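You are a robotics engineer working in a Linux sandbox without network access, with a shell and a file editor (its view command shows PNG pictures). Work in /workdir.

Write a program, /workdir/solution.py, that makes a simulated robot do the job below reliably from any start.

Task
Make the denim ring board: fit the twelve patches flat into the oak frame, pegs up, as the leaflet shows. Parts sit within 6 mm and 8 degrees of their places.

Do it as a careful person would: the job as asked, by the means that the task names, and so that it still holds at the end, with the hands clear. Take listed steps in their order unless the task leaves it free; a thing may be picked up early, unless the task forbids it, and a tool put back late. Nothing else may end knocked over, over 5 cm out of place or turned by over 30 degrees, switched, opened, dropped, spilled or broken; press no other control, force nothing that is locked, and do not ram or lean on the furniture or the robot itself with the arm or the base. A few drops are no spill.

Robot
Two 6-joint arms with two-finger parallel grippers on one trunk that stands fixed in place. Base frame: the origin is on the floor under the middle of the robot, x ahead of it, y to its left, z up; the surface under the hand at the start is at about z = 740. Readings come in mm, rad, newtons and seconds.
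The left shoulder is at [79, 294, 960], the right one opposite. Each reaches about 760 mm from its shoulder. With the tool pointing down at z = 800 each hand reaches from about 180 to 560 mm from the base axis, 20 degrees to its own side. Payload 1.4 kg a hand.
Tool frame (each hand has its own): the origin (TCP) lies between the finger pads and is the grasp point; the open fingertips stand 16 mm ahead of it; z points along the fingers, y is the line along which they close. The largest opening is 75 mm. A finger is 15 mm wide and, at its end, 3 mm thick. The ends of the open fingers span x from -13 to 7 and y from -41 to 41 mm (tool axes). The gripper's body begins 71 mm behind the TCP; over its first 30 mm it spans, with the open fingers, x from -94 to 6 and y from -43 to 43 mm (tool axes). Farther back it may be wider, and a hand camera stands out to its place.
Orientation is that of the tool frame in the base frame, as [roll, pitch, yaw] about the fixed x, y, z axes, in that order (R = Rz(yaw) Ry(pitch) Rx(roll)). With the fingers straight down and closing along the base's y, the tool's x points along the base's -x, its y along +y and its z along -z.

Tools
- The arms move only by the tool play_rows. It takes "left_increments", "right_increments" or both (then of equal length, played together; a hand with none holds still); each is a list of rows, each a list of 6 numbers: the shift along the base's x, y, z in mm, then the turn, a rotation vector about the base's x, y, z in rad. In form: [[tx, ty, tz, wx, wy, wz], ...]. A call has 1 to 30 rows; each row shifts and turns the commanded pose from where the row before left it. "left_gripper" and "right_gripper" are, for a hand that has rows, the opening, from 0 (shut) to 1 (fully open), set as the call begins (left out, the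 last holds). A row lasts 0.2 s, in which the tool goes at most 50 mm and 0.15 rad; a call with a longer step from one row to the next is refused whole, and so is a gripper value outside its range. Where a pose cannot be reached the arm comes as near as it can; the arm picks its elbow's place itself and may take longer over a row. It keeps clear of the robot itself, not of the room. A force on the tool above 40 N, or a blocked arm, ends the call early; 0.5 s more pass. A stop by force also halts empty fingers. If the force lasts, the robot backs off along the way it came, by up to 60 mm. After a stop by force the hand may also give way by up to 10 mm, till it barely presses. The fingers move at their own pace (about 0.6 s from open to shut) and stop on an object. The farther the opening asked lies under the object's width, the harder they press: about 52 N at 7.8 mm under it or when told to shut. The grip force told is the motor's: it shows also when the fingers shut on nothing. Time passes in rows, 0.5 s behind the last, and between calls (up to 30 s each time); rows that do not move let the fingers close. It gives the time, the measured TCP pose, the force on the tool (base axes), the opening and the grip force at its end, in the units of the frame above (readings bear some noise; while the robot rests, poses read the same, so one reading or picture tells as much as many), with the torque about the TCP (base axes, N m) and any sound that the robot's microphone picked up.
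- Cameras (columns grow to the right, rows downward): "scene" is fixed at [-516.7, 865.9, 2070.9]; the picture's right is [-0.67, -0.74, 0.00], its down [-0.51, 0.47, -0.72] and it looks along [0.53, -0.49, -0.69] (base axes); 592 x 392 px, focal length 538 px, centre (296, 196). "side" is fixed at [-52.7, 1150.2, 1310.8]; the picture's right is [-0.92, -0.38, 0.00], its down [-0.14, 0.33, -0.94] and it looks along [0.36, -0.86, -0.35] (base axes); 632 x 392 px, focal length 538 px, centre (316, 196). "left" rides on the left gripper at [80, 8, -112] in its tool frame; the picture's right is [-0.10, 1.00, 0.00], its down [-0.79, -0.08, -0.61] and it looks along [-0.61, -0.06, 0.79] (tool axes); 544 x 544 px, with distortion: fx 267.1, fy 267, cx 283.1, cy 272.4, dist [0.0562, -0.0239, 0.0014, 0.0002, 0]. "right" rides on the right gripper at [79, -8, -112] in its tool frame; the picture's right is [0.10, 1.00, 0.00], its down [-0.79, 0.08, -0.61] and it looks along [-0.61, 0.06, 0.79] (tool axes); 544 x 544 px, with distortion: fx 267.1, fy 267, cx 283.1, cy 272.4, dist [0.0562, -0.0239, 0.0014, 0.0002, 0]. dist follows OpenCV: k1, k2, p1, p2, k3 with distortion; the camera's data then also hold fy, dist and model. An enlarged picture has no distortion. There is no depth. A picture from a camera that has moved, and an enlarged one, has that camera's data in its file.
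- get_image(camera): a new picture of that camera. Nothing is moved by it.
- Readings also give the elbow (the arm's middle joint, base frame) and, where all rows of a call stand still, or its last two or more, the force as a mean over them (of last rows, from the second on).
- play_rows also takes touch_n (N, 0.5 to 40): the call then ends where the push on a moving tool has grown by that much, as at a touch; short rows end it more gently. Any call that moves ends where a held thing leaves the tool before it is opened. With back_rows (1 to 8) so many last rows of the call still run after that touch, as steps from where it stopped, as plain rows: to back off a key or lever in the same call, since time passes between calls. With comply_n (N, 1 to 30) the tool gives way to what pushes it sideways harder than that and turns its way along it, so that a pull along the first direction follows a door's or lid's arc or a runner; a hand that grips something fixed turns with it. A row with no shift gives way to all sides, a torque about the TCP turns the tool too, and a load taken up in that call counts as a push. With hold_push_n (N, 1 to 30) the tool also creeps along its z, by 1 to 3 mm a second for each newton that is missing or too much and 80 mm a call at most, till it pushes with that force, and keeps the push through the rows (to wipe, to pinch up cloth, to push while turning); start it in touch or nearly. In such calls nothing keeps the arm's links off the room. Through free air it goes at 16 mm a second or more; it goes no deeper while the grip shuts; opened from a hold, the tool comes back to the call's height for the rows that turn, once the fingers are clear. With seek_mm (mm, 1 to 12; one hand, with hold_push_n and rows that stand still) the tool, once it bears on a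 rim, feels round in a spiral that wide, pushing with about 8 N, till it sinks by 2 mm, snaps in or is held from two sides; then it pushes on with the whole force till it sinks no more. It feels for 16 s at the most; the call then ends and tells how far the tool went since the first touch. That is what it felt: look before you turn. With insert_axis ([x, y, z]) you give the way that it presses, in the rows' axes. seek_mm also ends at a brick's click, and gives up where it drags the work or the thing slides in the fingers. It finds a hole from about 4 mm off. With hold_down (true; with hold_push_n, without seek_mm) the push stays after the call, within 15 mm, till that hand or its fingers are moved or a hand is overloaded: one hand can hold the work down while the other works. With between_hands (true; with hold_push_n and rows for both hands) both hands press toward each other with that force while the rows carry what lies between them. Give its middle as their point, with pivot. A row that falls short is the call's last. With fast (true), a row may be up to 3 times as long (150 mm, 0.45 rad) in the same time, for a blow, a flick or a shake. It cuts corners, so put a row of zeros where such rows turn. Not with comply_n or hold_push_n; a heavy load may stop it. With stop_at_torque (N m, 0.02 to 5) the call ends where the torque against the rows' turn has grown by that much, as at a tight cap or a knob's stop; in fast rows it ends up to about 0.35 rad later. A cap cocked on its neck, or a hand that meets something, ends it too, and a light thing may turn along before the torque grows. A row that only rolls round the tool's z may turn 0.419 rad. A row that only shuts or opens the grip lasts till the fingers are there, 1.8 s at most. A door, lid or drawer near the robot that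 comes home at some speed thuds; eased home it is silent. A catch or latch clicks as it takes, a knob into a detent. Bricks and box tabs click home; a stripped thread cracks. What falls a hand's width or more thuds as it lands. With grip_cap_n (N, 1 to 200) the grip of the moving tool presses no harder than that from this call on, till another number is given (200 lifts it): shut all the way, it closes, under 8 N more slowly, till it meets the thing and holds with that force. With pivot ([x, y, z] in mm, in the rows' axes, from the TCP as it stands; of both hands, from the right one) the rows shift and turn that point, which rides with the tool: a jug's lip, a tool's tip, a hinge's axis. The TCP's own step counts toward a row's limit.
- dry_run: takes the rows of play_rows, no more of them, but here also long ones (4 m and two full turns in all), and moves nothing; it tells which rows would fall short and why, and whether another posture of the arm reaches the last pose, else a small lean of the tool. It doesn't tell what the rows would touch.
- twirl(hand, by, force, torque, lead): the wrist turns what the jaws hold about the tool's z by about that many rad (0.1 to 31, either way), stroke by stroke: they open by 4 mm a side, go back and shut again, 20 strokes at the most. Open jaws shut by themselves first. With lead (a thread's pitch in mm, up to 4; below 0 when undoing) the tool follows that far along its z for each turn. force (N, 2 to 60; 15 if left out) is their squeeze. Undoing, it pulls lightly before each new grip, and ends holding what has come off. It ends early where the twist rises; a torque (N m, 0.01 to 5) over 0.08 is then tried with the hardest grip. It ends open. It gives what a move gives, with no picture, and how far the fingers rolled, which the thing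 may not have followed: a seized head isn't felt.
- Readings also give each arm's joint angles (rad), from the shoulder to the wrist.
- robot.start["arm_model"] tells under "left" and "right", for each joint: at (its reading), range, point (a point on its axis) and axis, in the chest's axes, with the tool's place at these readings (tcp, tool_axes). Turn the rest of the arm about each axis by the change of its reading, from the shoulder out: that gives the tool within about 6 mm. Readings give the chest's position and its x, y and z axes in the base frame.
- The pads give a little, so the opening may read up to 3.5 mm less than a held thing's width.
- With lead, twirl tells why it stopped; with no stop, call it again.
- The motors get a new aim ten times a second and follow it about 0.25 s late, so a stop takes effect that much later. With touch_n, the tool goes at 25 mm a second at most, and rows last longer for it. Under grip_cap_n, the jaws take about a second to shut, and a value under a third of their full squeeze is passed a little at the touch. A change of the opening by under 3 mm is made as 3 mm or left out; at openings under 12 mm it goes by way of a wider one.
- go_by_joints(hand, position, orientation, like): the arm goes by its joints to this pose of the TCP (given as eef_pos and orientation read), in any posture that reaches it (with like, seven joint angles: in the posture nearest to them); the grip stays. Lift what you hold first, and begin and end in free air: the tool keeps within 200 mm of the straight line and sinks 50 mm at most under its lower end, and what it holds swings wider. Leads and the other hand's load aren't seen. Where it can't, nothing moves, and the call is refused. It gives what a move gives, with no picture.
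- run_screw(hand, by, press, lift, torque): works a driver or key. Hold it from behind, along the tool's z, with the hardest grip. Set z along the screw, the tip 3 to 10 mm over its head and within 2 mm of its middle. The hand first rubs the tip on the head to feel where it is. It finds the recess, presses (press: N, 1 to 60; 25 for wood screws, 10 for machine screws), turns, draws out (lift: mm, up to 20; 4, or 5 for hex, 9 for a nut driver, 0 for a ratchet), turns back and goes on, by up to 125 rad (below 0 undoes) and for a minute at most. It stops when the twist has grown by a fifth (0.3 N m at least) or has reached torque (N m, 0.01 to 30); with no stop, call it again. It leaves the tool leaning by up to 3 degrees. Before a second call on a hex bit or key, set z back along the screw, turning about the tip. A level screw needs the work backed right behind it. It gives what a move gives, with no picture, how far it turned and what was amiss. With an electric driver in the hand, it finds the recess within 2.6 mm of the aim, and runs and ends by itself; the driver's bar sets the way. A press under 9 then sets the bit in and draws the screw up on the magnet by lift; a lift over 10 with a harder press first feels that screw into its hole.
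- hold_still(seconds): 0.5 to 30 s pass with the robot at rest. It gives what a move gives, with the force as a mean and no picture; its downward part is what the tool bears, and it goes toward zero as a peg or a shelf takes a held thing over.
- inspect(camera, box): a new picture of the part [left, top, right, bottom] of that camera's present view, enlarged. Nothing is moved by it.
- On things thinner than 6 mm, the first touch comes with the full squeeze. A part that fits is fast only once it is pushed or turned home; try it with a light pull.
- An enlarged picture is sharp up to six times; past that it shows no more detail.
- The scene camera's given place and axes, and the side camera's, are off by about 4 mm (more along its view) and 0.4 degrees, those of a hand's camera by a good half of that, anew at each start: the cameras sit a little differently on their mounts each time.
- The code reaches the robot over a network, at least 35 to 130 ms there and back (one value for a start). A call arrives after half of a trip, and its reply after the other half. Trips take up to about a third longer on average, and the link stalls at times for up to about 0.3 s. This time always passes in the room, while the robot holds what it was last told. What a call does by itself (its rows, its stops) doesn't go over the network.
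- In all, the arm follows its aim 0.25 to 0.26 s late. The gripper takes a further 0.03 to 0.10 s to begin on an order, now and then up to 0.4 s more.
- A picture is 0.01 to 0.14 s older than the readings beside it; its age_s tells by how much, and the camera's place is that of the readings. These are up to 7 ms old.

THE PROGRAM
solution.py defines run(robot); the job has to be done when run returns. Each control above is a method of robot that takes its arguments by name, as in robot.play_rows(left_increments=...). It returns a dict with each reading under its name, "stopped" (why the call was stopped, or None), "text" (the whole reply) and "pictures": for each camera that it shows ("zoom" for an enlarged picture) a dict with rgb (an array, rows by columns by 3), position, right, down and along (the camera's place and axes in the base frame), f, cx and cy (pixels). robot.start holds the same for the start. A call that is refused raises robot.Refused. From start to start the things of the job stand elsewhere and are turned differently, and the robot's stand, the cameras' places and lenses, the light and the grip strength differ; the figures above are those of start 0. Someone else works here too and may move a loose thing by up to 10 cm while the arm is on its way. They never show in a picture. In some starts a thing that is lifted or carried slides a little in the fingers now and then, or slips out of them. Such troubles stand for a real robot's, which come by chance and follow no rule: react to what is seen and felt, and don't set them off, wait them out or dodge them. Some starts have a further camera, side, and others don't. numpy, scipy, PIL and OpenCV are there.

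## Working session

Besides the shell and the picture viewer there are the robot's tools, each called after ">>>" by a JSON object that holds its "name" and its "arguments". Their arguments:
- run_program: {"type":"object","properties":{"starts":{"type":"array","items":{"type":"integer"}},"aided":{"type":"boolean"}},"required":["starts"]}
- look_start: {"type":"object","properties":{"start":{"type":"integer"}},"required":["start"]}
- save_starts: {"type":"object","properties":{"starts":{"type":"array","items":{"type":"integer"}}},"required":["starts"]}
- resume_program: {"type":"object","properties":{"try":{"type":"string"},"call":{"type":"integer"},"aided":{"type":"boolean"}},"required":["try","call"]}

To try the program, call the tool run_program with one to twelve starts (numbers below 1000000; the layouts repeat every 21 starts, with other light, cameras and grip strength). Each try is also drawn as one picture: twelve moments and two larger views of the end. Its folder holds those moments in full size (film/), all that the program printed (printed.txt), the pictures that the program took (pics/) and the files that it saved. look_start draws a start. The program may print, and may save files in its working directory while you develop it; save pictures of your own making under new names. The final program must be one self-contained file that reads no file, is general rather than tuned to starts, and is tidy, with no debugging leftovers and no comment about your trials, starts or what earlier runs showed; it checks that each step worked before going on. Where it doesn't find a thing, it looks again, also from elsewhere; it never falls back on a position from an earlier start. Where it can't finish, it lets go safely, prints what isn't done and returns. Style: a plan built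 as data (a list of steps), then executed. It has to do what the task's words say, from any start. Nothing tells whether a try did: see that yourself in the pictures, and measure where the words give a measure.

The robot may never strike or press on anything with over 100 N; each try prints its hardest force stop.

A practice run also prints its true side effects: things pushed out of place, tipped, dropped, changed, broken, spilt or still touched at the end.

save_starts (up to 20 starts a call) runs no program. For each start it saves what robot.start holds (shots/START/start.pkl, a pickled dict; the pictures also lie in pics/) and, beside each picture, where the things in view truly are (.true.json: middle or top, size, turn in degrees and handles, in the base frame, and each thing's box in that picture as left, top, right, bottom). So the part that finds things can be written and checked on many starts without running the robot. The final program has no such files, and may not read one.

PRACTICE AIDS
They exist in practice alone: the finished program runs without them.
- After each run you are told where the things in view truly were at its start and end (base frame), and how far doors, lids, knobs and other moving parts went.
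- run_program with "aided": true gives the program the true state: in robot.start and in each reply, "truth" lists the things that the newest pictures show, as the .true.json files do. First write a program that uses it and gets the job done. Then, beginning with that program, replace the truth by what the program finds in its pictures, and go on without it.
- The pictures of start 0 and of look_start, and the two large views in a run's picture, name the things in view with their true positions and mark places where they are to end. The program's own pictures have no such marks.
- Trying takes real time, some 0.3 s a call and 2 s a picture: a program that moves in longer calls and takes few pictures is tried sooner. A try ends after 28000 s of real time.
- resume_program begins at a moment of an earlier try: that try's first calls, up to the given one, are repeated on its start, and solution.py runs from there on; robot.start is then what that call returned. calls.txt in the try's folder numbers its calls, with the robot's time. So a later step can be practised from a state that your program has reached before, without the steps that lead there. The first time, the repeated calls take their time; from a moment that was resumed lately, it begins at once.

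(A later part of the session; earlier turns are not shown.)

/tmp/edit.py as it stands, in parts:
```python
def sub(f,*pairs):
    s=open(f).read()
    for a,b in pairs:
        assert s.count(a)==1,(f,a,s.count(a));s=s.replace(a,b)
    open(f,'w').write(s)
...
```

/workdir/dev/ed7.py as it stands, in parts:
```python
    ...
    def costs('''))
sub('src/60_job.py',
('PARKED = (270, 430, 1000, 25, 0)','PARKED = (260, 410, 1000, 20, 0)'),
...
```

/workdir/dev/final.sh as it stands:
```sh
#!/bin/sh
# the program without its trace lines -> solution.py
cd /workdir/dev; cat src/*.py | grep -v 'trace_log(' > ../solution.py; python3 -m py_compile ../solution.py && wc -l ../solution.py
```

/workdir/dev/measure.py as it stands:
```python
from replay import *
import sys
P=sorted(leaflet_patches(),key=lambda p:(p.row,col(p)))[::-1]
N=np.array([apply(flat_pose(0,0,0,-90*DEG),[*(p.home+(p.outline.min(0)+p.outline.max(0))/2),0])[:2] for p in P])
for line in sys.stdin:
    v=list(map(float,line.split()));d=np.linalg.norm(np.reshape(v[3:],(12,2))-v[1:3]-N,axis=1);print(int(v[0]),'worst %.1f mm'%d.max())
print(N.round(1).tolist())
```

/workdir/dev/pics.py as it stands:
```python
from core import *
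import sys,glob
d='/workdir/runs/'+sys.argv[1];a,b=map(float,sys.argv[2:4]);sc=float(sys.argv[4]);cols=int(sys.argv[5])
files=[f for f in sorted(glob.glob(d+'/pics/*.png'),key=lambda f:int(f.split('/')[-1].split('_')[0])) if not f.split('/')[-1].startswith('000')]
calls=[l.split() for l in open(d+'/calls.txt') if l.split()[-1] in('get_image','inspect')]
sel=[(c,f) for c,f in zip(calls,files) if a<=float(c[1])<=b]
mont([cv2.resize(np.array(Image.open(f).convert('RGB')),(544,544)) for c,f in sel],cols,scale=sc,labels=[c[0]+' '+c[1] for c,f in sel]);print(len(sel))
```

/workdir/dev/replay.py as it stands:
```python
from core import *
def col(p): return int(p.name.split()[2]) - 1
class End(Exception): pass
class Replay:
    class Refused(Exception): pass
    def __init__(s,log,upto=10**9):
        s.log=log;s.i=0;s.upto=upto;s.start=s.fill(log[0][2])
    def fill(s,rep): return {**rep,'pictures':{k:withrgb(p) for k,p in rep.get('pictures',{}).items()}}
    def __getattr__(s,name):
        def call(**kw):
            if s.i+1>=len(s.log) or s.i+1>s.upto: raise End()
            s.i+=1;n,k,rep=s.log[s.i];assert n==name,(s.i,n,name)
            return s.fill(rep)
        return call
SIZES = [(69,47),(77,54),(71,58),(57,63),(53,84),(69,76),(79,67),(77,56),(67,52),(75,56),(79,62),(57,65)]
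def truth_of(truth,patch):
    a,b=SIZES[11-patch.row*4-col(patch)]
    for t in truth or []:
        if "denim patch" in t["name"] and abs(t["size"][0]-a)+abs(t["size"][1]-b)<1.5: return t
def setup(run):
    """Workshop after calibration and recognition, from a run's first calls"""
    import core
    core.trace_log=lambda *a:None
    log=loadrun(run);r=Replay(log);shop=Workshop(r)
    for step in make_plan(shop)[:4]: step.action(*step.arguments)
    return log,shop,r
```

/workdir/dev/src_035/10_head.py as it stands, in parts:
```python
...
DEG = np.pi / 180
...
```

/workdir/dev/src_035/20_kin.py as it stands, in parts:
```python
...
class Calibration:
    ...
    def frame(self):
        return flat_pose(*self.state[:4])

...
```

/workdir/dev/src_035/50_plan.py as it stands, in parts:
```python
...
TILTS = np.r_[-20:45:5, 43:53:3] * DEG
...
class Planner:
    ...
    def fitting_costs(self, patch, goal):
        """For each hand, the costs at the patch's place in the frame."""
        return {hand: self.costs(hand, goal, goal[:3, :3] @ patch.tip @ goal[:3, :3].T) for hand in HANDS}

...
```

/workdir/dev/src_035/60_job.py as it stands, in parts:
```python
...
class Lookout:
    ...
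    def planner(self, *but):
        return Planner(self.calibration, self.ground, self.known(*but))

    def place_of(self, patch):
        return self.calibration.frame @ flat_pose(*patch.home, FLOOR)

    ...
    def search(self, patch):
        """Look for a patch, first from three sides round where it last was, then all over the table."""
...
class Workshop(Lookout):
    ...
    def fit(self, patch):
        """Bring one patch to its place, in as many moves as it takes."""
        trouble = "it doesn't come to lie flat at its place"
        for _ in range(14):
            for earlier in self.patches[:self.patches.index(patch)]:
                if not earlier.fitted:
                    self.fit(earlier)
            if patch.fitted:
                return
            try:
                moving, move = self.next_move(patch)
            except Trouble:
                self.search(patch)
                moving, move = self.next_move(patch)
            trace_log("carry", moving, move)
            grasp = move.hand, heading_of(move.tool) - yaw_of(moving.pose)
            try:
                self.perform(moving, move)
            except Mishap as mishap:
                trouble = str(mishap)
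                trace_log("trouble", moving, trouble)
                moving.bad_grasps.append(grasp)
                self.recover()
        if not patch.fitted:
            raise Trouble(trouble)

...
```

View /workdir/tmp/m.png

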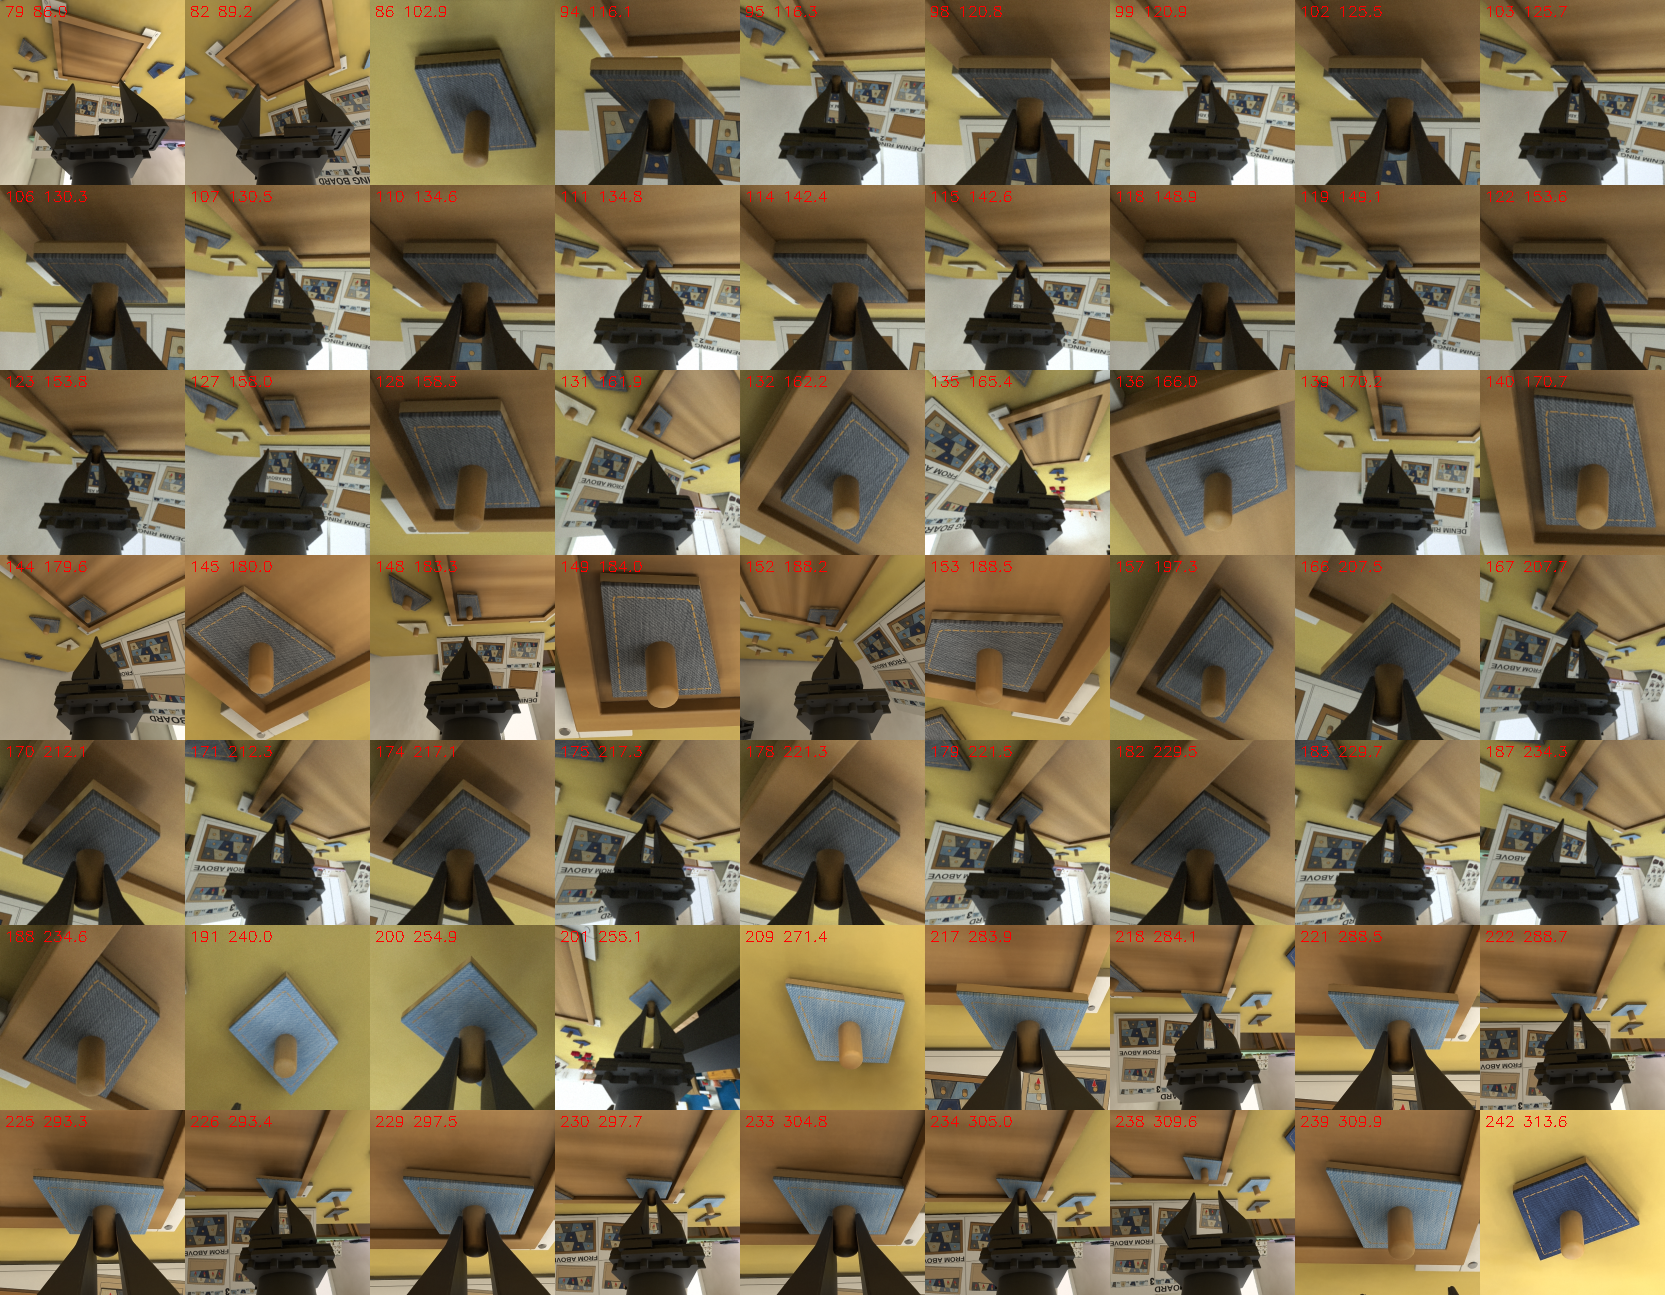

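```bash
cd /workdir/dev; cat > t67.py <<'E'
import glob,re,collections,numpy as np
S=collections.defaultdict(list)
for f in sorted(glob.glob('/workdir/runs/0[23][2589]_*/trace.txt')):
    if '/022' in f or '/025' in f: continue
    cur=None
    for l in open(f):
        w=l.split()
        if w[1]=='carry':
            cur=None
            if l.rstrip().endswith('frame'): cur=[0,[]];S[int(re.search(r'tilt (\d+)',l)[1])].append(cur)
        elif w[1]=='sight' and cur is not None:
            cur[0]+=1;m=re.findall(r'\[([^\]]*)\]',l)
            if len(m)>2: cur[1].append(np.linalg.norm(np.array(m[0].split()[:2],float)-np.array(m[2].split()[:2],float)))
for t in sorted(S):
    n=[c[0] for c in S[t]];e=[c[1][-1] for c in S[t] if c[1]]
    print(t,len(n),'sights mean %.1f max %d'%(np.mean(n),max(n)),'last sight err med %.1f p90 %.1f max %.1f'%(np.median(e),np.percentile(e,90),max(e)))
E
python3 t67.py
cat > t68.py <<'E'
from replay import *
import sys
for run in sys.argv[1:]:
    log,shop,r=setup(run);s=''
    for p in shop.patches: p.pose=None
    for p in shop.patches:
        C=shop.planner(p).fitting_costs(p,shop.place_of(p));c=np.minimum(*[c.min(0) for c in C.values()])
        s+=' %d/%d'%(round(TILTS[np.isfinite(c)][0]/DEG),round(TILTS[c.argmin()]/DEG));p.pose=shop.place_of(p)
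    print(run,shop.calibration.frame[:2,3],s)
E
python3 t68.py 032_start201 032_start215
```

```text
032_start201 [554.46 -66.66]  25/30 40/43 40/40 30/35 15/20 30/30 20/25 25/30 5/15 25/25 20/25 5/20
032_start215 [509.28  85.4 ]  30/30 25/25 25/30 30/35 20/25 5/15 15/20 5/15 15/20 5/15 5/15 15/20
numpy/_core/fromnumeric.py:3860: RuntimeWarning: Mean of empty slice.
  return _methods._mean(a, axis=axis, dtype=dtype,
numpy/_core/_methods.py:144: RuntimeWarning: invalid value encountered in scalar divide
  ret = ret.dtype.type(ret / rcount)
Traceback (most recent call last):
  File "/workdir/dev/t67.py", line 16, in <module>
    print(t,len(n),'sights mean %.1f max %d'%(np.mean(n),max(n)),'last sight err med %.1f p90 %.1f max %.1f'%(np.median(e),np.percentile(e,90),max(e)))
                                                                                                                           ~~~~~~~~~~~~~^^^^^^
IndexError: index -1 is out of bounds for axis 0 with size 0
```

```bash
cd /workdir/dev; sed -i 's/if c\[1\]\]$/if c[1]] or [0]/' t67.py; python3 t67.py; grep -hE "tilt 4[03].*frame" ../runs/0{28,29,32,35}_*/trace.txt | cut -c1-100
```

```text
5 1 sights mean 0.0 max 0 last sight err med 0.0 p90 0.0 max 0.0
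15 60 sights mean 6.0 max 10 last sight err med 1.0 p90 1.6 max 2.0
20 86 sights mean 5.3 max 9 last sight err med 1.0 p90 2.1 max 3.2
25 75 sights mean 5.6 max 9 last sight err med 1.3 p90 2.1 max 6.2
30 79 sights mean 5.3 max 9 last sight err med 1.1 p90 1.7 max 2.3
35 46 sights mean 5.2 max 9 last sight err med 1.1 p90 2.5 max 3.1
40 32 sights mean 6.1 max 10 last sight err med 1.2 p90 2.4 max 496.5
43 20 sights mean 5.5 max 8 last sight err med 1.3 p90 2.6 max 9.1
181 carry dark #2 cost 3.7 left hd -55 tilt 40 from [502.4 366.1 740.1 -120.0 0.0] to frame
326 carry dark #5 cost 2.7 left hd 5 tilt 40 from [669.7 419.2 740.1 -55.0 0.0] to frame
189 carry dark #2 cost 3.7 left hd -50 tilt 40 from [371.2 371.9 740.1 -120.0 0.0] to frame
236 carry cream #1 cost 3.5 right hd -55 tilt 40 from [599.8 -300.6 740.1 179.9 0.0] to frame
384 carry cream #6 cost 2.8 right hd -35 tilt 40 from [458.6 -429.2 740.1 -170.0 0.0] to frame
437 carry cream #8 cost 3.2 left hd 45 tilt 40 from [527.4 263.5 740.1 10.0 0.0] to frame
484 carry dark #11 cost 3.0 right hd -0 tilt 40 from [529.2 -213.9 740.1 -135.0 0.0] to frame
532 carry pale #10 cost 2.7 left hd -15 tilt 40 from [673.8 238.5 740.1 -90.0 0.0] to frame
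346 carry grey #7 cost 5.0 left hd 5 tilt 43 from [719.8 335.8 740.0 -3.9 0.0] to frame
206 carry cream #1 cost 2.7 right hd 15 tilt 40 from [632.5 -180.2 740.1 -110.0 0.0] to frame
282 carry grey #7 cost 2.9 left hd 10 tilt 40 from [676.1 440.4 740.1 -90.0 0.0] to frame
344 carry cream #6 cost 3.5 left hd -75 tilt 43 from [295.4 -299.1 740.1 -170.0 0.0] to frame
354 carry dark #5 cost 4.0 left hd -20 tilt 43 from [520.1 299.2 739.9 -70.0 0.0] to frame
548 carry pale #10 cost 3.6 left hd -15 tilt 43 from [688.8 150.7 739.9 -65.0 0.0] to frame
277 carry cream #1 cost 5.0 right hd -5 tilt 43 from [700.6 -206.1 740.0 -175.0 0.0] to frame
332 carry dark #5 cost 3.4 left hd -30 tilt 43 from [546.1 154.5 740.1 -80.0 0.0] to frame
515 carry pale #10 cost 4.7 left hd -50 tilt 43 from [651.0 112.4 740.1 -145.0 0.0] to frame
178 carry dark #2 cost 3.9 left hd -85 tilt 40 from [509.1 249.2 740.0 -150.0 0.0] to frame
508 carry pale #10 cost 3.1 left hd -35 tilt 40 from [662.2 147.8 740.0 -130.0 0.0] to frame
351 carry dark #5 cost 3.6 left hd -50 tilt 43 from [545.6 155.6 740.0 -100.0 0.0] to frame
204 carry cream #1 cost 2.9 right hd 20 tilt 40 from [659.6 -157.8 740.0 -105.0 0.0] to frame
360 carry cream #6 cost 3.1 right hd 30 tilt 40 from [443.5 -300.1 740.0 -100.0 0.0] to frame
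460 carry dark #11 cost 2.8 left hd -40 tilt 40 from [512.9 -144.5 740.0 -100.0 0.0] to frame
309 carry grey #7 cost 2.8 left hd 5 tilt 40 from [680.7 363.1 740.1 -30.0 0.0] to frame
544 carry cream #8 cost 3.2 left hd -40 tilt 40 from [512.2 342.8 757.7 -115.9 22.8] to frame
191 carry dark #2 cost 3.8 left hd -40 tilt 43 from [483.9 254.0 739.8 -100.0 0.0] to frame
192 carry dark #2 cost 3.7 left hd -50 tilt 40 from [371.0 370.4 740.1 -120.0 0.0] to frame
244 carry cream #1 cost 3.4 right hd -55 tilt 40 from [600.9 -300.0 740.1 -179.9 0.0] to frame
394 carry cream #6 cost 2.8 right hd -35 tilt 40 from [457.7 -432.0 740.1 -170.0 0.0] to frame
439 carry cream #8 cost 3.2 left hd 45 tilt 40 from [527.1 263.6 740.1 10.0 0.0] to frame
487 carry dark #11 cost 3.0 right hd -0 tilt 40 from [529.0 -214.1 740.1 -135.0 0.0] to frame
533 carry pale #10 cost 2.7 left hd -15 tilt 40 from [673.0 238.0 740.1 -90.0 0.0] to frame
357 carry dark #5 cost 3.9 left hd -20 tilt 43 from [519.2 298.8 739.9 -70.0 0.0] to frame
561 carry pale #10 cost 3.6 left hd -15 tilt 43 from [687.9 150.8 739.9 -65.0 0.0] to frame
148 carry pale #3 cost 3.5 left hd -75 tilt 43 from [280.7 -100.4 740.0 -139.9 0.0] to frame
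201 carry dark #2 cost 3.4 right hd 110 tilt 40 from [398.4 139.4 740.0 9.8 0.0] to frame
184 carry dark #2 cost 3.8 left hd -40 tilt 43 from [486.6 254.2 739.7 -100.0 0.0] to frame
535 carry pale #10 cost 2.7 left hd 5 tilt 40 from [685.0 263.7 740.1 -25.0 0.0] to frame
358 carry grey #7 cost 4.0 left hd 10 tilt 43 from [711.9 343.1 739.9 -10.6 0.0] to frame
206 carry cream #1 cost 2.7 right hd 15 tilt 40 from [632.4 -179.9 740.0 -110.0 0.0] to frame
277 carry grey #7 cost 2.9 left hd 10 tilt 40 from [675.6 440.5 740.0 -90.0 0.0] to frame
337 carry cream #6 cost 3.6 left hd -75 tilt 43 from [295.5 -300.7 740.0 -170.0 0.0] to frame
181 carry dark #2 cost 3.9 left hd -85 tilt 40 from [508.4 249.0 740.0 -150.0 0.0] to frame
521 carry pale #10 cost 3.1 left hd -35 tilt 40 from [662.9 146.3 740.0 -130.0 0.0] to frame
351 carry dark #5 cost 3.6 left hd -50 tilt 43 from [545.3 155.0 740.0 -100.0 0.0] to frame
82 carry grey #0 cost 4.2 right hd 90 tilt 43 from [240.8 327.9 740.1 15.0 0.0] to frame
591 carry dark #11 cost 3.2 right hd -25 tilt 40 from [618.7 -377.0 740.1 -170.0 0.0] to frame
369 carry dark #5 cost 3.8 left hd -20 tilt 43 from [518.2 298.2 740.0 -70.0 0.0] to frame
573 carry pale #10 cost 3.5 left hd -15 tilt 43 from [686.9 150.4 740.0 -65.0 0.0] to frame
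320 carry cream #1 cost 4.9 right hd -5 tilt 43 from [700.2 -206.3 740.1 -175.0 0.0] to frame
294 carry cream #1 cost 5.1 right hd 150 tilt 40 from [220.2 -42.5 740.1 49.8 0.0] to frame
296 carry cream #1 cost 4.0 left hd -140 tilt 40 from [225.7 -220.5 740.1 -160.1 0.0] to frame
```

```bash
cd /workdir/dev; python3 - <<'E'
from edit import sub
sub('src/60_job.py',("""                trouble = str(mishap)
""","""                trouble = str(mishap)
                print(f"The {moving.name} needs another go: {trouble}.")
"""))
E
./final.sh; md5sum ../solution.py
```

```text
1814 ../solution.py
dd8394ff749fa3742ddd26e25c65bdf5  ../solution.py
```

>>> {"name": "run_program", "arguments": {"starts": [52500,52501,52502,52503,52504,52505,52506,52507,52508,52509,52510,52511]}}

```text
start 52500: the program ran to its end; ended at 913 s after 714 calls; force stops 0; side effects: none; picture: runs/037_start52500/film.png
truly, at the start (base frame, mm): dark denim patch middle [501.0, -233.0, 758.0], turned 42.0 degrees; pale denim patch middle [621.0, 365.0, 758.0], turned -27.0 degrees; grey denim patch middle [477.0, -405.0, 758.0], turned -71.0 degrees; cream denim patch middle [314.0, -36.0, 758.0], turned -130.0 degrees; grey denim patch middle [527.0, 392.0, 758.0], turned 173.0 degrees; cream denim patch middle [350.0, -409.0, 758.0], turned 163.0 degrees; dark denim patch middle [511.0, 182.0, 758.0], turned -94.0 degrees; pale denim patch middle [293.0, -271.0, 758.0], turned -133.0 degrees; pale denim patch middle [774.0, -365.0, 758.0], turned 80.0 degrees; dark denim patch middle [362.0, 217.0, 758.0], turned -145.0 degrees; cream denim patch middle [699.0, -207.0, 758.0], turned -173.0 degrees; grey denim patch middle [369.0, 345.0, 758.0], turned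 141.0 degrees; oak frame middle [510.0, -20.0, 749.0], turned -90.0 degrees; leaflet middle [746.0, 93.0, 873.0], turned -90.0 degrees
truly, at the end (base frame, mm): dark denim patch middle [447.0, 63.0, 767.0], turned -90.0 degrees; pale denim patch middle [450.0, 6.0, 767.0], turned -90.0 degrees; grey denim patch middle [452.0, -55.0, 767.0], turned -90.0 degrees; cream denim patch middle [458.0, -107.0, 767.0], turned -90.0 degrees; grey denim patch middle [511.0, 71.0, 767.0], turned -90.0 degrees; cream denim patch middle [510.0, 26.0, 767.0], turned -90.0 degrees; dark denim patch middle [512.0, -35.0, 767.0], turned -90.0 degrees; pale denim patch middle [511.0, -97.0, 767.0], turned -90.0 degrees; pale denim patch middle [573.0, 64.0, 767.0], turned -90.0 degrees; dark denim patch middle [572.0, 9.0, 767.0], turned -90.0 degrees; cream denim patch middle [568.0, -57.0, 767.0], turned -90.0 degrees; grey denim patch middle [567.0, -107.0, 767.0], turned -90.0 degrees; red square mop pad middle [480.0, 595.0, 753.0], turned -100.0 degrees; teal square mop pad middle [477.0, 670.0, 753.0], turned -82.0 degrees; red square mop pad middle [555.0, 592.0, 753.0], turned -76.0 degrees
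The pale patch 4 of row 1 needs another go: the fingers missed the peg (opening 0 mm).
All twelve patches lie flat at their places.

start 52501: the program ran to its end; ended at 776 s after 624 calls; force stops 0; side effects: none; picture: runs/037_start52501/film.png
truly, at the start (base frame, mm): dark denim patch middle [544.0, -309.0, 758.0], turned 47.0 degrees; pale denim patch middle [659.0, 107.0, 758.0], turned -146.0 degrees; grey denim patch middle [579.0, -421.0, 758.0], turned -59.0 degrees; cream denim patch middle [445.0, 82.0, 758.0], turned 147.0 degrees; grey denim patch middle [752.0, 239.0, 758.0], turned 126.0 degrees; cream denim patch middle [473.0, -477.0, 758.0], turned -70.0 degrees; dark denim patch middle [551.0, 145.0, 758.0], turned -78.0 degrees; pale denim patch middle [310.0, -401.0, 758.0], turned 26.0 degrees; pale denim patch middle [427.0, -346.0, 758.0], turned 160.0 degrees; dark denim patch middle [548.0, 278.0, 758.0], turned 46.0 degrees; cream denim patch middle [720.0, -449.0, 758.0], turned 20.0 degrees; grey denim patch middle [332.0, 101.0, 758.0], turned 96.0 degrees; oak frame middle [510.0, -120.0, 749.0], turned -90.0 degrees
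truly, at the end (base frame, mm): dark denim patch middle [446.0, -38.0, 767.0], turned -90.0 degrees; pale denim patch middle [450.0, -95.0, 767.0], turned -90.0 degrees; grey denim patch middle [451.0, -156.0, 767.0], turned -90.0 degrees; cream denim patch middle [458.0, -208.0, 767.0], turned -90.0 degrees; grey denim patch middle [511.0, -30.0, 767.0], turned -90.0 degrees; cream denim patch middle [510.0, -75.0, 767.0], turned -90.0 degrees; dark denim patch middle [512.0, -135.0, 767.0], turned -90.0 degrees; pale denim patch middle [511.0, -198.0, 767.0], turned -90.0 degrees; pale denim patch middle [573.0, -37.0, 767.0], turned -90.0 degrees; dark denim patch middle [571.0, -93.0, 767.0], turned -90.0 degrees; cream denim patch middle [568.0, -155.0, 767.0], turned -90.0 degrees; grey denim patch middle [567.0, -208.0, 767.0], turned -90.0 degrees; red square mop pad middle [480.0, 495.0, 753.0], turned -100.0 degrees; teal square mop pad middle [477.0, 570.0, 753.0], turned -82.0 degrees; red square mop pad middle [555.0, 492.0, 753.0], turned -76.0 degrees; teal square mop pad middle [553.0, 568.0, 753.0], turned -85.0 degrees
All twelve patches lie flat at their places.

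start 52502: the program ran to its end; ended at 757 s after 609 calls; force stops 0; side effects: none; picture: runs/037_start52502/film.png
truly, at the start (base frame, mm): dark denim patch middle [412.0, -148.0, 758.0], turned 65.0 degrees; pale denim patch middle [574.0, 485.0, 758.0], turned -70.0 degrees; grey denim patch middle [639.0, -333.0, 758.0], turned -115.0 degrees; cream denim patch middle [364.0, 345.0, 758.0], turned 30.0 degrees; grey denim patch middle [678.0, 428.0, 758.0], turned -91.0 degrees; cream denim patch middle [297.0, -305.0, 758.0], turned -172.0 degrees; dark denim patch middle [569.0, 275.0, 758.0], turned -169.0 degrees; pale denim patch middle [294.0, 62.0, 758.0], turned 118.0 degrees; pale denim patch middle [798.0, -245.0, 758.0], turned 96.0 degrees; dark denim patch middle [553.0, 378.0, 758.0], turned 48.0 degrees; cream denim patch middle [634.0, -188.0, 758.0], turned -109.0 degrees; grey denim patch middle [382.0, 449.0, 758.0], turned -84.0 degrees; oak frame middle [510.0, 80.0, 749.0], turned -90.0 degrees
truly, at the end (base frame, mm): dark denim patch middle [447.0, 163.0, 767.0], turned -90.0 degrees; pale denim patch middle [450.0, 105.0, 767.0], turned -90.0 degrees; grey denim patch middle [453.0, 40.0, 767.0], turned -91.0 degrees; cream denim patch middle [456.0, -8.0, 767.0], turned -90.0 degrees; grey denim patch middle [511.0, 171.0, 767.0], turned -90.0 degrees; cream denim patch middle [510.0, 125.0, 767.0], turned -91.0 degrees; dark denim patch middle [512.0, 64.0, 767.0], turned -90.0 degrees; pale denim patch middle [511.0, 2.0, 767.0], turned -90.0 degrees; pale denim patch middle [573.0, 164.0, 767.0], turned -90.0 degrees; dark denim patch middle [572.0, 108.0, 767.0], turned -90.0 degrees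; cream denim patch middle [568.0, 43.0, 767.0], turned -90.0 degrees; grey denim patch middle [567.0, -8.0, 767.0], turned -90.0 degrees; red square mop pad middle [480.0, 695.0, 753.0], turned -100.0 degrees
All twelve patches lie flat at their places.

start 52503: the program ran to its end; ended at 789 s after 641 calls; force stops 0; side effects: none; picture: runs/037_start52503/film.png
truly, at the start (base frame, mm): dark denim patch middle [292.0, -216.0, 758.0], turned 57.0 degrees; pale denim patch middle [661.0, 140.0, 758.0], turned -131.0 degrees; grey denim patch middle [464.0, -390.0, 758.0], turned 138.0 degrees; cream denim patch middle [382.0, 155.0, 758.0], turned -111.0 degrees; grey denim patch middle [646.0, 237.0, 758.0], turned -83.0 degrees; cream denim patch middle [336.0, -512.0, 758.0], turned 173.0 degrees; dark denim patch middle [542.0, 128.0, 758.0], turned 18.0 degrees; pale denim patch middle [722.0, -366.0, 758.0], turned 59.0 degrees; pale denim patch middle [570.0, -339.0, 758.0], turned 45.0 degrees; dark denim patch middle [507.0, 244.0, 758.0], turned -151.0 degrees; cream denim patch middle [428.0, -283.0, 758.0], turned 173.0 degrees; grey denim patch middle [573.0, 348.0, 758.0], turned -8.0 degrees; oak frame middle [510.0, -70.0, 749.0], turned -90.0 degrees
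truly, at the end (base frame, mm): dark denim patch middle [446.0, 12.0, 767.0], turned -90.0 degrees; pale denim patch middle [450.0, -46.0, 767.0], turned -90.0 degrees; grey denim patch middle [453.0, -109.0, 767.0], turned -90.0 degrees; cream denim patch middle [458.0, -159.0, 767.0], turned -90.0 degrees; grey denim patch middle [511.0, 20.0, 767.0], turned -90.0 degrees; cream denim patch middle [510.0, -26.0, 767.0], turned -90.0 degrees; dark denim patch middle [512.0, -87.0, 767.0], turned -90.0 degrees; pale denim patch middle [511.0, -148.0, 767.0], turned -90.0 degrees; pale denim patch middle [573.0, 12.0, 767.0], turned -90.0 degrees; dark denim patch middle [572.0, -43.0, 767.0], turned -90.0 degrees; cream denim patch middle [568.0, -108.0, 767.0], turned -90.0 degrees; grey denim patch middle [567.0, -159.0, 767.0], turned -90.0 degrees; red square mop pad middle [480.0, 545.0, 753.0], turned -100.0 degrees; red square mop pad middle [555.0, 542.0, 753.0], turned -76.0 degrees; teal square mop pad middle [553.0, 618.0, 753.0], turned -85.0 degrees
The pale patch 1 of row 2 needs another go: the fingers don't get to the peg.
All twelve patches lie flat at their places.

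start 52504: the program ran to its end; ended at 829 s after 653 calls; force stops 0; side effects: none; picture: runs/037_start52504/film.png
truly, at the start (base frame, mm): dark denim patch middle [511.0, -310.0, 758.0], turned 8.0 degrees; pale denim patch middle [663.0, 110.0, 758.0], turned 128.0 degrees; grey denim patch middle [475.0, -475.0, 758.0], turned 39.0 degrees; cream denim patch middle [388.0, 138.0, 758.0], turned 160.0 degrees; grey denim patch middle [585.0, 268.0, 758.0], turned 100.0 degrees; cream denim patch middle [301.0, -493.0, 758.0], turned -15.0 degrees; dark denim patch middle [542.0, 154.0, 758.0], turned -98.0 degrees; pale denim patch middle [301.0, -292.0, 758.0], turned 4.0 degrees; pale denim patch middle [642.0, -585.0, 758.0], turned 26.0 degrees; dark denim patch middle [482.0, 277.0, 758.0], turned 91.0 degrees; cream denim patch middle [633.0, -377.0, 758.0], turned -98.0 degrees; grey denim patch middle [401.0, 241.0, 758.0], turned 99.0 degrees; oak frame middle [510.0, -120.0, 749.0], turned -90.0 degrees; red square mop pad middle [480.0, 495.0, 753.0], turned -100.0 degrees; red square mop pad middle [555.0, 492.0, 753.0], turned -76.0 degrees
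truly, at the end (base frame, mm): dark denim patch middle [446.0, -38.0, 767.0], turned -90.0 degrees; pale denim patch middle [450.0, -95.0, 767.0], turned -90.0 degrees; grey denim patch middle [454.0, -159.0, 767.0], turned -90.0 degrees; cream denim patch middle [456.0, -208.0, 767.0], turned -90.0 degrees; grey denim patch middle [511.0, -30.0, 767.0], turned -90.0 degrees; cream denim patch middle [510.0, -75.0, 767.0], turned -90.0 degrees; dark denim patch middle [512.0, -138.0, 767.0], turned -90.0 degrees; pale denim patch middle [511.0, -198.0, 767.0], turned -90.0 degrees; pale denim patch middle [573.0, -37.0, 767.0], turned -90.0 degrees; dark denim patch middle [571.0, -93.0, 767.0], turned -90.0 degrees; cream denim patch middle [568.0, -158.0, 767.0], turned -90.0 degrees; grey denim patch middle [567.0, -208.0, 767.0], turned -90.0 degrees; red square mop pad middle [480.0, 495.0, 753.0], turned -100.0 degrees; teal square mop pad middle [477.0, 570.0, 753.0], turned -82.0 degrees; red square mop pad middle [555.0, 492.0, 753.0], turned -76.0 degrees; teal square mop pad middle [553.0, 568.0, 753.0], turned -85.0 degrees
All twelve patches lie flat at their places.

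start 52505: the program ran to its end; ended at 947 s after 746 calls; force stops 0; side effects: none; picture: runs/037_start52505/film.png
truly, at the start (base frame, mm): dark denim patch middle [611.0, -386.0, 758.0], turned -168.0 degrees; pale denim patch middle [633.0, 308.0, 758.0], turned -88.0 degrees; grey denim patch middle [534.0, -131.0, 758.0], turned -136.0 degrees; cream denim patch middle [260.0, 218.0, 758.0], turned -98.0 degrees; grey denim patch middle [757.0, 387.0, 758.0], turned 95.0 degrees; cream denim patch middle [333.0, -316.0, 758.0], turned 24.0 degrees; dark denim patch middle [501.0, 320.0, 758.0], turned -11.0 degrees; pale denim patch middle [373.0, -176.0, 758.0], turned 174.0 degrees; pale denim patch middle [443.0, -317.0, 758.0], turned -7.0 degrees; dark denim patch middle [477.0, 457.0, 758.0], turned -50.0 degrees; cream denim patch middle [641.0, -167.0, 758.0], turned -87.0 degrees; grey denim patch middle [241.0, 318.0, 758.0], turned 16.0 degrees; oak frame middle [510.0, 80.0, 749.0], turned -90.0 degrees
truly, at the end (base frame, mm): dark denim patch middle [445.0, 161.0, 767.0], turned -90.0 degrees; pale denim patch middle [449.0, 104.0, 767.0], turned -89.0 degrees; grey denim patch middle [451.0, 39.0, 767.0], turned -90.0 degrees; cream denim patch middle [455.0, -9.0, 767.0], turned -90.0 degrees; grey denim patch middle [510.0, 170.0, 767.0], turned -90.0 degrees; cream denim patch middle [510.0, 124.0, 767.0], turned -90.0 degrees; dark denim patch middle [512.0, 64.0, 767.0], turned -90.0 degrees; pale denim patch middle [511.0, 2.0, 767.0], turned -90.0 degrees; pale denim patch middle [573.0, 163.0, 767.0], turned -90.0 degrees; dark denim patch middle [571.0, 108.0, 767.0], turned -90.0 degrees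; cream denim patch middle [568.0, 45.0, 767.0], turned -90.0 degrees; grey denim patch middle [567.0, -8.0, 767.0], turned -90.0 degrees; red square mop pad middle [480.0, 695.0, 753.0], turned -100.0 degrees
All twelve patches lie flat at their places.

start 52506: the program ran to its end; ended at 772 s after 630 calls; force stops 0; side effects: none; picture: runs/037_start52506/film.png
truly, at the start (base frame, mm): dark denim patch middle [512.0, -146.0, 758.0], turned -101.0 degrees; pale denim patch middle [674.0, 290.0, 758.0], turned -99.0 degrees; grey denim patch middle [561.0, -275.0, 758.0], turned 28.0 degrees; cream denim patch middle [336.0, 207.0, 758.0], turned -10.0 degrees; grey denim patch middle [718.0, 482.0, 758.0], turned -47.0 degrees; cream denim patch middle [444.0, -299.0, 758.0], turned -99.0 degrees; dark denim patch middle [557.0, 277.0, 758.0], turned 3.0 degrees; pale denim patch middle [262.0, -224.0, 758.0], turned -73.0 degrees; pale denim patch middle [753.0, -317.0, 758.0], turned 61.0 degrees; dark denim patch middle [585.0, 471.0, 758.0], turned -171.0 degrees; cream denim patch middle [658.0, -157.0, 758.0], turned -103.0 degrees; grey denim patch middle [369.0, 483.0, 758.0], turned -7.0 degrees; oak frame middle [510.0, 80.0, 749.0], turned -90.0 degrees
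truly, at the end (base frame, mm): dark denim patch middle [446.0, 163.0, 767.0], turned -90.0 degrees; pale denim patch middle [449.0, 106.0, 767.0], turned -90.0 degrees; grey denim patch middle [451.0, 41.0, 767.0], turned -90.0 degrees; cream denim patch middle [455.0, -7.0, 767.0], turned -90.0 degrees; grey denim patch middle [510.0, 171.0, 767.0], turned -90.0 degrees; cream denim patch middle [510.0, 126.0, 767.0], turned -90.0 degrees; dark denim patch middle [511.0, 64.0, 767.0], turned -90.0 degrees; pale denim patch middle [510.0, 3.0, 767.0], turned -90.0 degrees; pale denim patch middle [573.0, 164.0, 767.0], turned -90.0 degrees; dark denim patch middle [571.0, 109.0, 767.0], turned -90.0 degrees; cream denim patch middle [568.0, 44.0, 767.0], turned -90.0 degrees; grey denim patch middle [566.0, -7.0, 767.0], turned -90.0 degrees; red square mop pad middle [480.0, 695.0, 753.0], turned -100.0 degrees
All twelve patches lie flat at their places.

start 52507: the program ran to its end; ended at 921 s after 690 calls; force stops 0; side effects: none; picture: runs/037_start52507/film.png
truly, at the start (base frame, mm): dark denim patch middle [400.0, -314.0, 758.0], turned -11.0 degrees; pale denim patch middle [680.0, 154.0, 758.0], turned -66.0 degrees; grey denim patch middle [674.0, -283.0, 758.0], turned 86.0 degrees; cream denim patch middle [567.0, 143.0, 758.0], turned -85.0 degrees; grey denim patch middle [794.0, 193.0, 758.0], turned 100.0 degrees; cream denim patch middle [483.0, -434.0, 758.0], turned 53.0 degrees; dark denim patch middle [512.0, 298.0, 758.0], turned -69.0 degrees; pale denim patch middle [339.0, -147.0, 758.0], turned -139.0 degrees; pale denim patch middle [566.0, -614.0, 758.0], turned 57.0 degrees; dark denim patch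 middle [291.0, 0.0, 758.0], turned 50.0 degrees; cream denim patch middle [611.0, -413.0, 758.0], turned -77.0 degrees; grey denim patch middle [360.0, 311.0, 758.0], turned 39.0 degrees; oak frame middle [510.0, -120.0, 749.0], turned -90.0 degrees
truly, at the end (base frame, mm): dark denim patch middle [445.0, -37.0, 767.0], turned -90.0 degrees; pale denim patch middle [450.0, -94.0, 767.0], turned -90.0 degrees; grey denim patch middle [451.0, -157.0, 767.0], turned -90.0 degrees; cream denim patch middle [457.0, -207.0, 767.0], turned -90.0 degrees; grey denim patch middle [510.0, -29.0, 767.0], turned -90.0 degrees; cream denim patch middle [509.0, -79.0, 767.0], turned -90.0 degrees; dark denim patch middle [511.0, -137.0, 767.0], turned -90.0 degrees; pale denim patch middle [510.0, -197.0, 767.0], turned -90.0 degrees; pale denim patch middle [572.0, -36.0, 767.0], turned -90.0 degrees; dark denim patch middle [571.0, -91.0, 767.0], turned -90.0 degrees; cream denim patch middle [568.0, -153.0, 767.0], turned -90.0 degrees; grey denim patch middle [566.0, -207.0, 767.0], turned -90.0 degrees; red square mop pad middle [480.0, 495.0, 753.0], turned -100.0 degrees; teal square mop pad middle [477.0, 570.0, 753.0], turned -82.0 degrees; red square mop pad middle [555.0, 492.0, 753.0], turned -76.0 degrees; teal square mop pad middle [553.0, 568.0, 753.0], turned -85.0 degrees
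All twelve patches lie flat at their places.

start 52508: the program ran to its end; ended at 803 s after 606 calls; force stops 0; side effects: none; picture: runs/037_start52508/film.png
truly, at the start (base frame, mm): dark denim patch middle [638.0, -449.0, 758.0], turned -93.0 degrees; pale denim patch middle [658.0, 198.0, 758.0], turned -90.0 degrees; grey denim patch middle [648.0, -274.0, 758.0], turned 133.0 degrees; cream denim patch middle [403.0, 200.0, 758.0], turned -126.0 degrees; grey denim patch middle [689.0, 359.0, 758.0], turned -28.0 degrees; cream denim patch middle [512.0, -246.0, 758.0], turned -95.0 degrees; dark denim patch middle [525.0, 306.0, 758.0], turned -60.0 degrees; pale denim patch middle [313.0, -48.0, 758.0], turned 30.0 degrees; pale denim patch middle [435.0, -376.0, 758.0], turned 0.0 degrees; dark denim patch middle [494.0, 474.0, 758.0], turned -81.0 degrees; cream denim patch middle [363.0, -271.0, 758.0], turned 38.0 degrees; grey denim patch middle [296.0, 357.0, 758.0], turned -32.0 degrees; oak frame middle [510.0, -20.0, 749.0], turned -90.0 degrees; red square mop pad middle [480.0, 595.0, 753.0], turned -100.0 degrees; red square mop pad middle [555.0, 592.0, 753.0], turned -76.0 degrees
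truly, at the end (base frame, mm): dark denim patch middle [444.0, 62.0, 767.0], turned -90.0 degrees; pale denim patch middle [448.0, 3.0, 767.0], turned -90.0 degrees; grey denim patch middle [450.0, -57.0, 767.0], turned -90.0 degrees; cream denim patch middle [457.0, -108.0, 767.0], turned -90.0 degrees; grey denim patch middle [509.0, 70.0, 767.0], turned -90.0 degrees; cream denim patch middle [509.0, 24.0, 767.0], turned -90.0 degrees; dark denim patch middle [511.0, -35.0, 767.0], turned -90.0 degrees; pale denim patch middle [510.0, -98.0, 767.0], turned -90.0 degrees; pale denim patch middle [572.0, 63.0, 767.0], turned -90.0 degrees; dark denim patch middle [570.0, 8.0, 767.0], turned -90.0 degrees; cream denim patch middle [567.0, -58.0, 767.0], turned -90.0 degrees; grey denim patch middle [566.0, -108.0, 767.0], turned -90.0 degrees; red square mop pad middle [480.0, 595.0, 753.0], turned -100.0 degrees; teal square mop pad middle [477.0, 670.0, 753.0], turned -82.0 degrees; red square mop pad middle [555.0, 592.0, 753.0], turned -76.0 degrees
All twelve patches lie flat at their places.

start 52509: the program ran to its end; ended at 878 s after 668 calls; force stops 0; side effects: none; picture: runs/037_start52509/film.png
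truly, at the start (base frame, mm): dark denim patch middle [251.0, -224.0, 758.0], turned -122.0 degrees; pale denim patch middle [520.0, 337.0, 758.0], turned 166.0 degrees; grey denim patch middle [579.0, -370.0, 758.0], turned -70.0 degrees; cream denim patch middle [648.0, 350.0, 758.0], turned 172.0 degrees; grey denim patch middle [671.0, 250.0, 758.0], turned 115.0 degrees; cream denim patch middle [406.0, -436.0, 758.0], turned -159.0 degrees; dark denim patch middle [491.0, 192.0, 758.0], turned 135.0 degrees; pale denim patch middle [501.0, -248.0, 758.0], turned 72.0 degrees; pale denim patch middle [657.0, -502.0, 758.0], turned -22.0 degrees; dark denim patch middle [501.0, 469.0, 758.0], turned -28.0 degrees; cream denim patch middle [717.0, -340.0, 758.0], turned 168.0 degrees; grey denim patch middle [315.0, 248.0, 758.0], turned -62.0 degrees; oak frame middle [510.0, -20.0, 749.0], turned -90.0 degrees; red square mop pad middle [480.0, 595.0, 753.0], turned -100.0 degrees; red square mop pad middle [555.0, 592.0, 753.0], turned -76.0 degrees; teal square mop pad middle [477.0, 670.0, 753.0], turned -82.0 degrees
truly, at the end (base frame, mm): dark denim patch middle [446.0, 63.0, 767.0], turned -90.0 degrees; pale denim patch middle [451.0, 6.0, 767.0], turned -90.0 degrees; grey denim patch middle [452.0, -56.0, 767.0], turned -90.0 degrees; cream denim patch middle [457.0, -107.0, 767.0], turned -90.0 degrees; grey denim patch middle [511.0, 71.0, 767.0], turned -90.0 degrees; cream denim patch middle [510.0, 25.0, 767.0], turned -90.0 degrees; dark denim patch middle [512.0, -35.0, 767.0], turned -90.0 degrees; pale denim patch middle [511.0, -97.0, 767.0], turned -90.0 degrees; pale denim patch middle [573.0, 64.0, 767.0], turned -90.0 degrees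; dark denim patch middle [572.0, 9.0, 767.0], turned -90.0 degrees; cream denim patch middle [568.0, -57.0, 767.0], turned -90.0 degrees; grey denim patch middle [567.0, -107.0, 767.0], turned -90.0 degrees; red square mop pad middle [480.0, 595.0, 753.0], turned -100.0 degrees; teal square mop pad middle [477.0, 670.0, 753.0], turned -82.0 degrees; red square mop pad middle [555.0, 592.0, 753.0], turned -76.0 degrees
The grey patch 4 of row 2 needs another go: the fingers missed the peg (opening 0 mm).
All twelve patches lie flat at their places.

start 52510: the program ran to its end; ended at 802 s after 637 calls; force stops 0; side effects: none; picture: runs/037_start52510/film.png
truly, at the start (base frame, mm): dark denim patch middle [308.0, -75.0, 758.0], turned 128.0 degrees; pale denim patch middle [667.0, 45.0, 758.0], turned 71.0 degrees; grey denim patch middle [651.0, -337.0, 758.0], turned -97.0 degrees; cream denim patch middle [261.0, 377.0, 758.0], turned -14.0 degrees; grey denim patch middle [593.0, 347.0, 758.0], turned -129.0 degrees; cream denim patch middle [286.0, -377.0, 758.0], turned 164.0 degrees; dark denim patch middle [308.0, 38.0, 758.0], turned 73.0 degrees; pale denim patch middle [406.0, -265.0, 758.0], turned -84.0 degrees; pale denim patch middle [535.0, -417.0, 758.0], turned 130.0 degrees; dark denim patch middle [454.0, 419.0, 758.0], turned -65.0 degrees; cream denim patch middle [542.0, -191.0, 758.0], turned 106.0 degrees; grey denim patch middle [730.0, 402.0, 758.0], turned -95.0 degrees; red square mop pad middle [480.0, 645.0, 753.0], turned -100.0 degrees; red square mop pad middle [555.0, 642.0, 753.0], turned -76.0 degrees; teal square mop pad middle [477.0, 720.0, 753.0], turned -82.0 degrees; teal square mop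 pad middle [553.0, 718.0, 753.0], turned -85.0 degrees
truly, at the end (base frame, mm): dark denim patch middle [445.0, 112.0, 767.0], turned -90.0 degrees; pale denim patch middle [449.0, 55.0, 767.0], turned -90.0 degrees; grey denim patch middle [451.0, -8.0, 767.0], turned -90.0 degrees; cream denim patch middle [455.0, -59.0, 767.0], turned -90.0 degrees; grey denim patch middle [510.0, 120.0, 767.0], turned -90.0 degrees; cream denim patch middle [510.0, 74.0, 767.0], turned -90.0 degrees; dark denim patch middle [511.0, 14.0, 767.0], turned -90.0 degrees; pale denim patch middle [510.0, -48.0, 767.0], turned -90.0 degrees; pale denim patch middle [573.0, 113.0, 767.0], turned -90.0 degrees; dark denim patch middle [571.0, 54.0, 767.0], turned -90.0 degrees; cream denim patch middle [568.0, -9.0, 767.0], turned -90.0 degrees; grey denim patch middle [566.0, -59.0, 767.0], turned -90.0 degrees; red square mop pad middle [480.0, 645.0, 753.0], turned -100.0 degrees; red square mop pad middle [555.0, 642.0, 753.0], turned -76.0 degrees; teal square mop pad middle [477.0, 720.0, 753.0], turned -82.0 degrees
All twelve patches lie flat at their places.

start 52511: the program ran to its end; ended at 810 s after 629 calls; force stops 0; side effects: none; picture: runs/037_start52511/film.png
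truly, at the start (base frame, mm): dark denim patch middle [557.0, -221.0, 758.0], turned -38.0 degrees; pale denim patch middle [729.0, 326.0, 758.0], turned -25.0 degrees; grey denim patch middle [645.0, -326.0, 758.0], turned 173.0 degrees; cream denim patch middle [292.0, 87.0, 758.0], turned -169.0 degrees; grey denim patch middle [473.0, 360.0, 758.0], turned -178.0 degrees; cream denim patch middle [346.0, -348.0, 758.0], turned -11.0 degrees; dark denim patch middle [496.0, 226.0, 758.0], turned -180.0 degrees; pale denim patch middle [274.0, -161.0, 758.0], turned 90.0 degrees; pale denim patch middle [656.0, -167.0, 758.0], turned 70.0 degrees; dark denim patch middle [417.0, 490.0, 758.0], turned 88.0 degrees; cream denim patch middle [447.0, -222.0, 758.0], turned 70.0 degrees; grey denim patch middle [605.0, 443.0, 758.0], turned 86.0 degrees; oak frame middle [510.0, 30.0, 749.0], turned -90.0 degrees
truly, at the end (base frame, mm): dark denim patch middle [447.0, 112.0, 767.0], turned -90.0 degrees; pale denim patch middle [450.0, 54.0, 767.0], turned -90.0 degrees; grey denim patch middle [451.0, -8.0, 767.0], turned -90.0 degrees; cream denim patch middle [456.0, -58.0, 767.0], turned -90.0 degrees; grey denim patch middle [511.0, 120.0, 767.0], turned -90.0 degrees; cream denim patch middle [510.0, 74.0, 767.0], turned -90.0 degrees; dark denim patch middle [512.0, 14.0, 767.0], turned -90.0 degrees; pale denim patch middle [511.0, -48.0, 767.0], turned -90.0 degrees; pale denim patch middle [573.0, 113.0, 767.0], turned -90.0 degrees; dark denim patch middle [572.0, 56.0, 767.0], turned -90.0 degrees; cream denim patch middle [568.0, -6.0, 767.0], turned -90.0 degrees; grey denim patch middle [567.0, -58.0, 767.0], turned -90.0 degrees; red square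 mop pad middle [480.0, 645.0, 753.0], turned -100.0 degrees; red square mop pad middle [555.0, 642.0, 753.0], turned -76.0 degrees; teal square mop pad middle [477.0, 720.0, 753.0], turned -82.0 degrees
All twelve patches lie flat at their places.
```

```bash
cd /workdir/dev; python3 measure.py <<'E' | head -12
52500 510 -20 447 63 450 6 452 -55 458 -107 511 71 510 26 512 -35 511 -97 573 64 572 9 568 -57 567 -107
52501 510 -120 446 -38 450 -95 451 -156 458 -208 511 -30 510 -75 512 -135 511 -198 573 -37 571 -93 568 -155 567 -208
52502 510 80 447 163 450 105 453 40 456 -8 511 171 510 125 512 64 511 2 573 164 572 108 568 43 567 -8
52503 510 -70 446 12 450 -46 453 -109 458 -159 511 20 510 -26 512 -87 511 -148 573 12 572 -43 568 -108 567 -159
52504 510 -120 446 -38 450 -95 454 -159 456 -208 511 -30 510 -75 512 -138 511 -198 573 -37 571 -93 568 -158 567 -208
52505 510 80 445 161 449 104 451 39 455 -9 510 170 510 124 512 64 511 2 573 163 571 108 568 45 567 -8
52506 510 80 446 163 449 106 451 41 455 -7 510 171 510 126 511 64 510 3 573 164 571 109 568 44 566 -7
52507 510 -120 445 -37 450 -94 451 -157 457 -207 510 -29 509 -79 511 -137 510 -197 572 -36 571 -91 568 -153 566 -207
52508 510 -20 444 62 448 3 450 -57 457 -108 509 70 509 24 511 -35 510 -98 572 63 570 8 567 -58 566 -108
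52509 510 -20 446 63 451 6 452 -56 457 -107 511 71 510 25 512 -35 511 -97 573 64 572 9 568 -57 567 -107
52510 510 30 445 112 449 55 451 -8 455 -59 510 120 510 74 511 14 510 -48 573 113 571 54 568 -9 566 -59
52511 510 30 447 112 450 54 451 -8 456 -58 511 120 510 74 512 14 511 -48 573 113 572 56 568 -6 567 -58
E
python3 pics.py 037_start52500 135 260 0.34 9; cp ../tmp/m.png ../tmp/m1.png; python3 pics.py 037_start52509 395 500 0.34 9
```

```text
52500 worst 4.3 mm
52501 worst 4.1 mm
52502 worst 3.4 mm
52503 worst 4.2 mm
52504 worst 3.5 mm
52505 worst 3.1 mm
52506 worst 3.8 mm
52507 worst 3.5 mm
52508 worst 3.1 mm
52509 worst 3.4 mm
52510 worst 3.0 mm
52511 worst 3.2 mm
35
22
```

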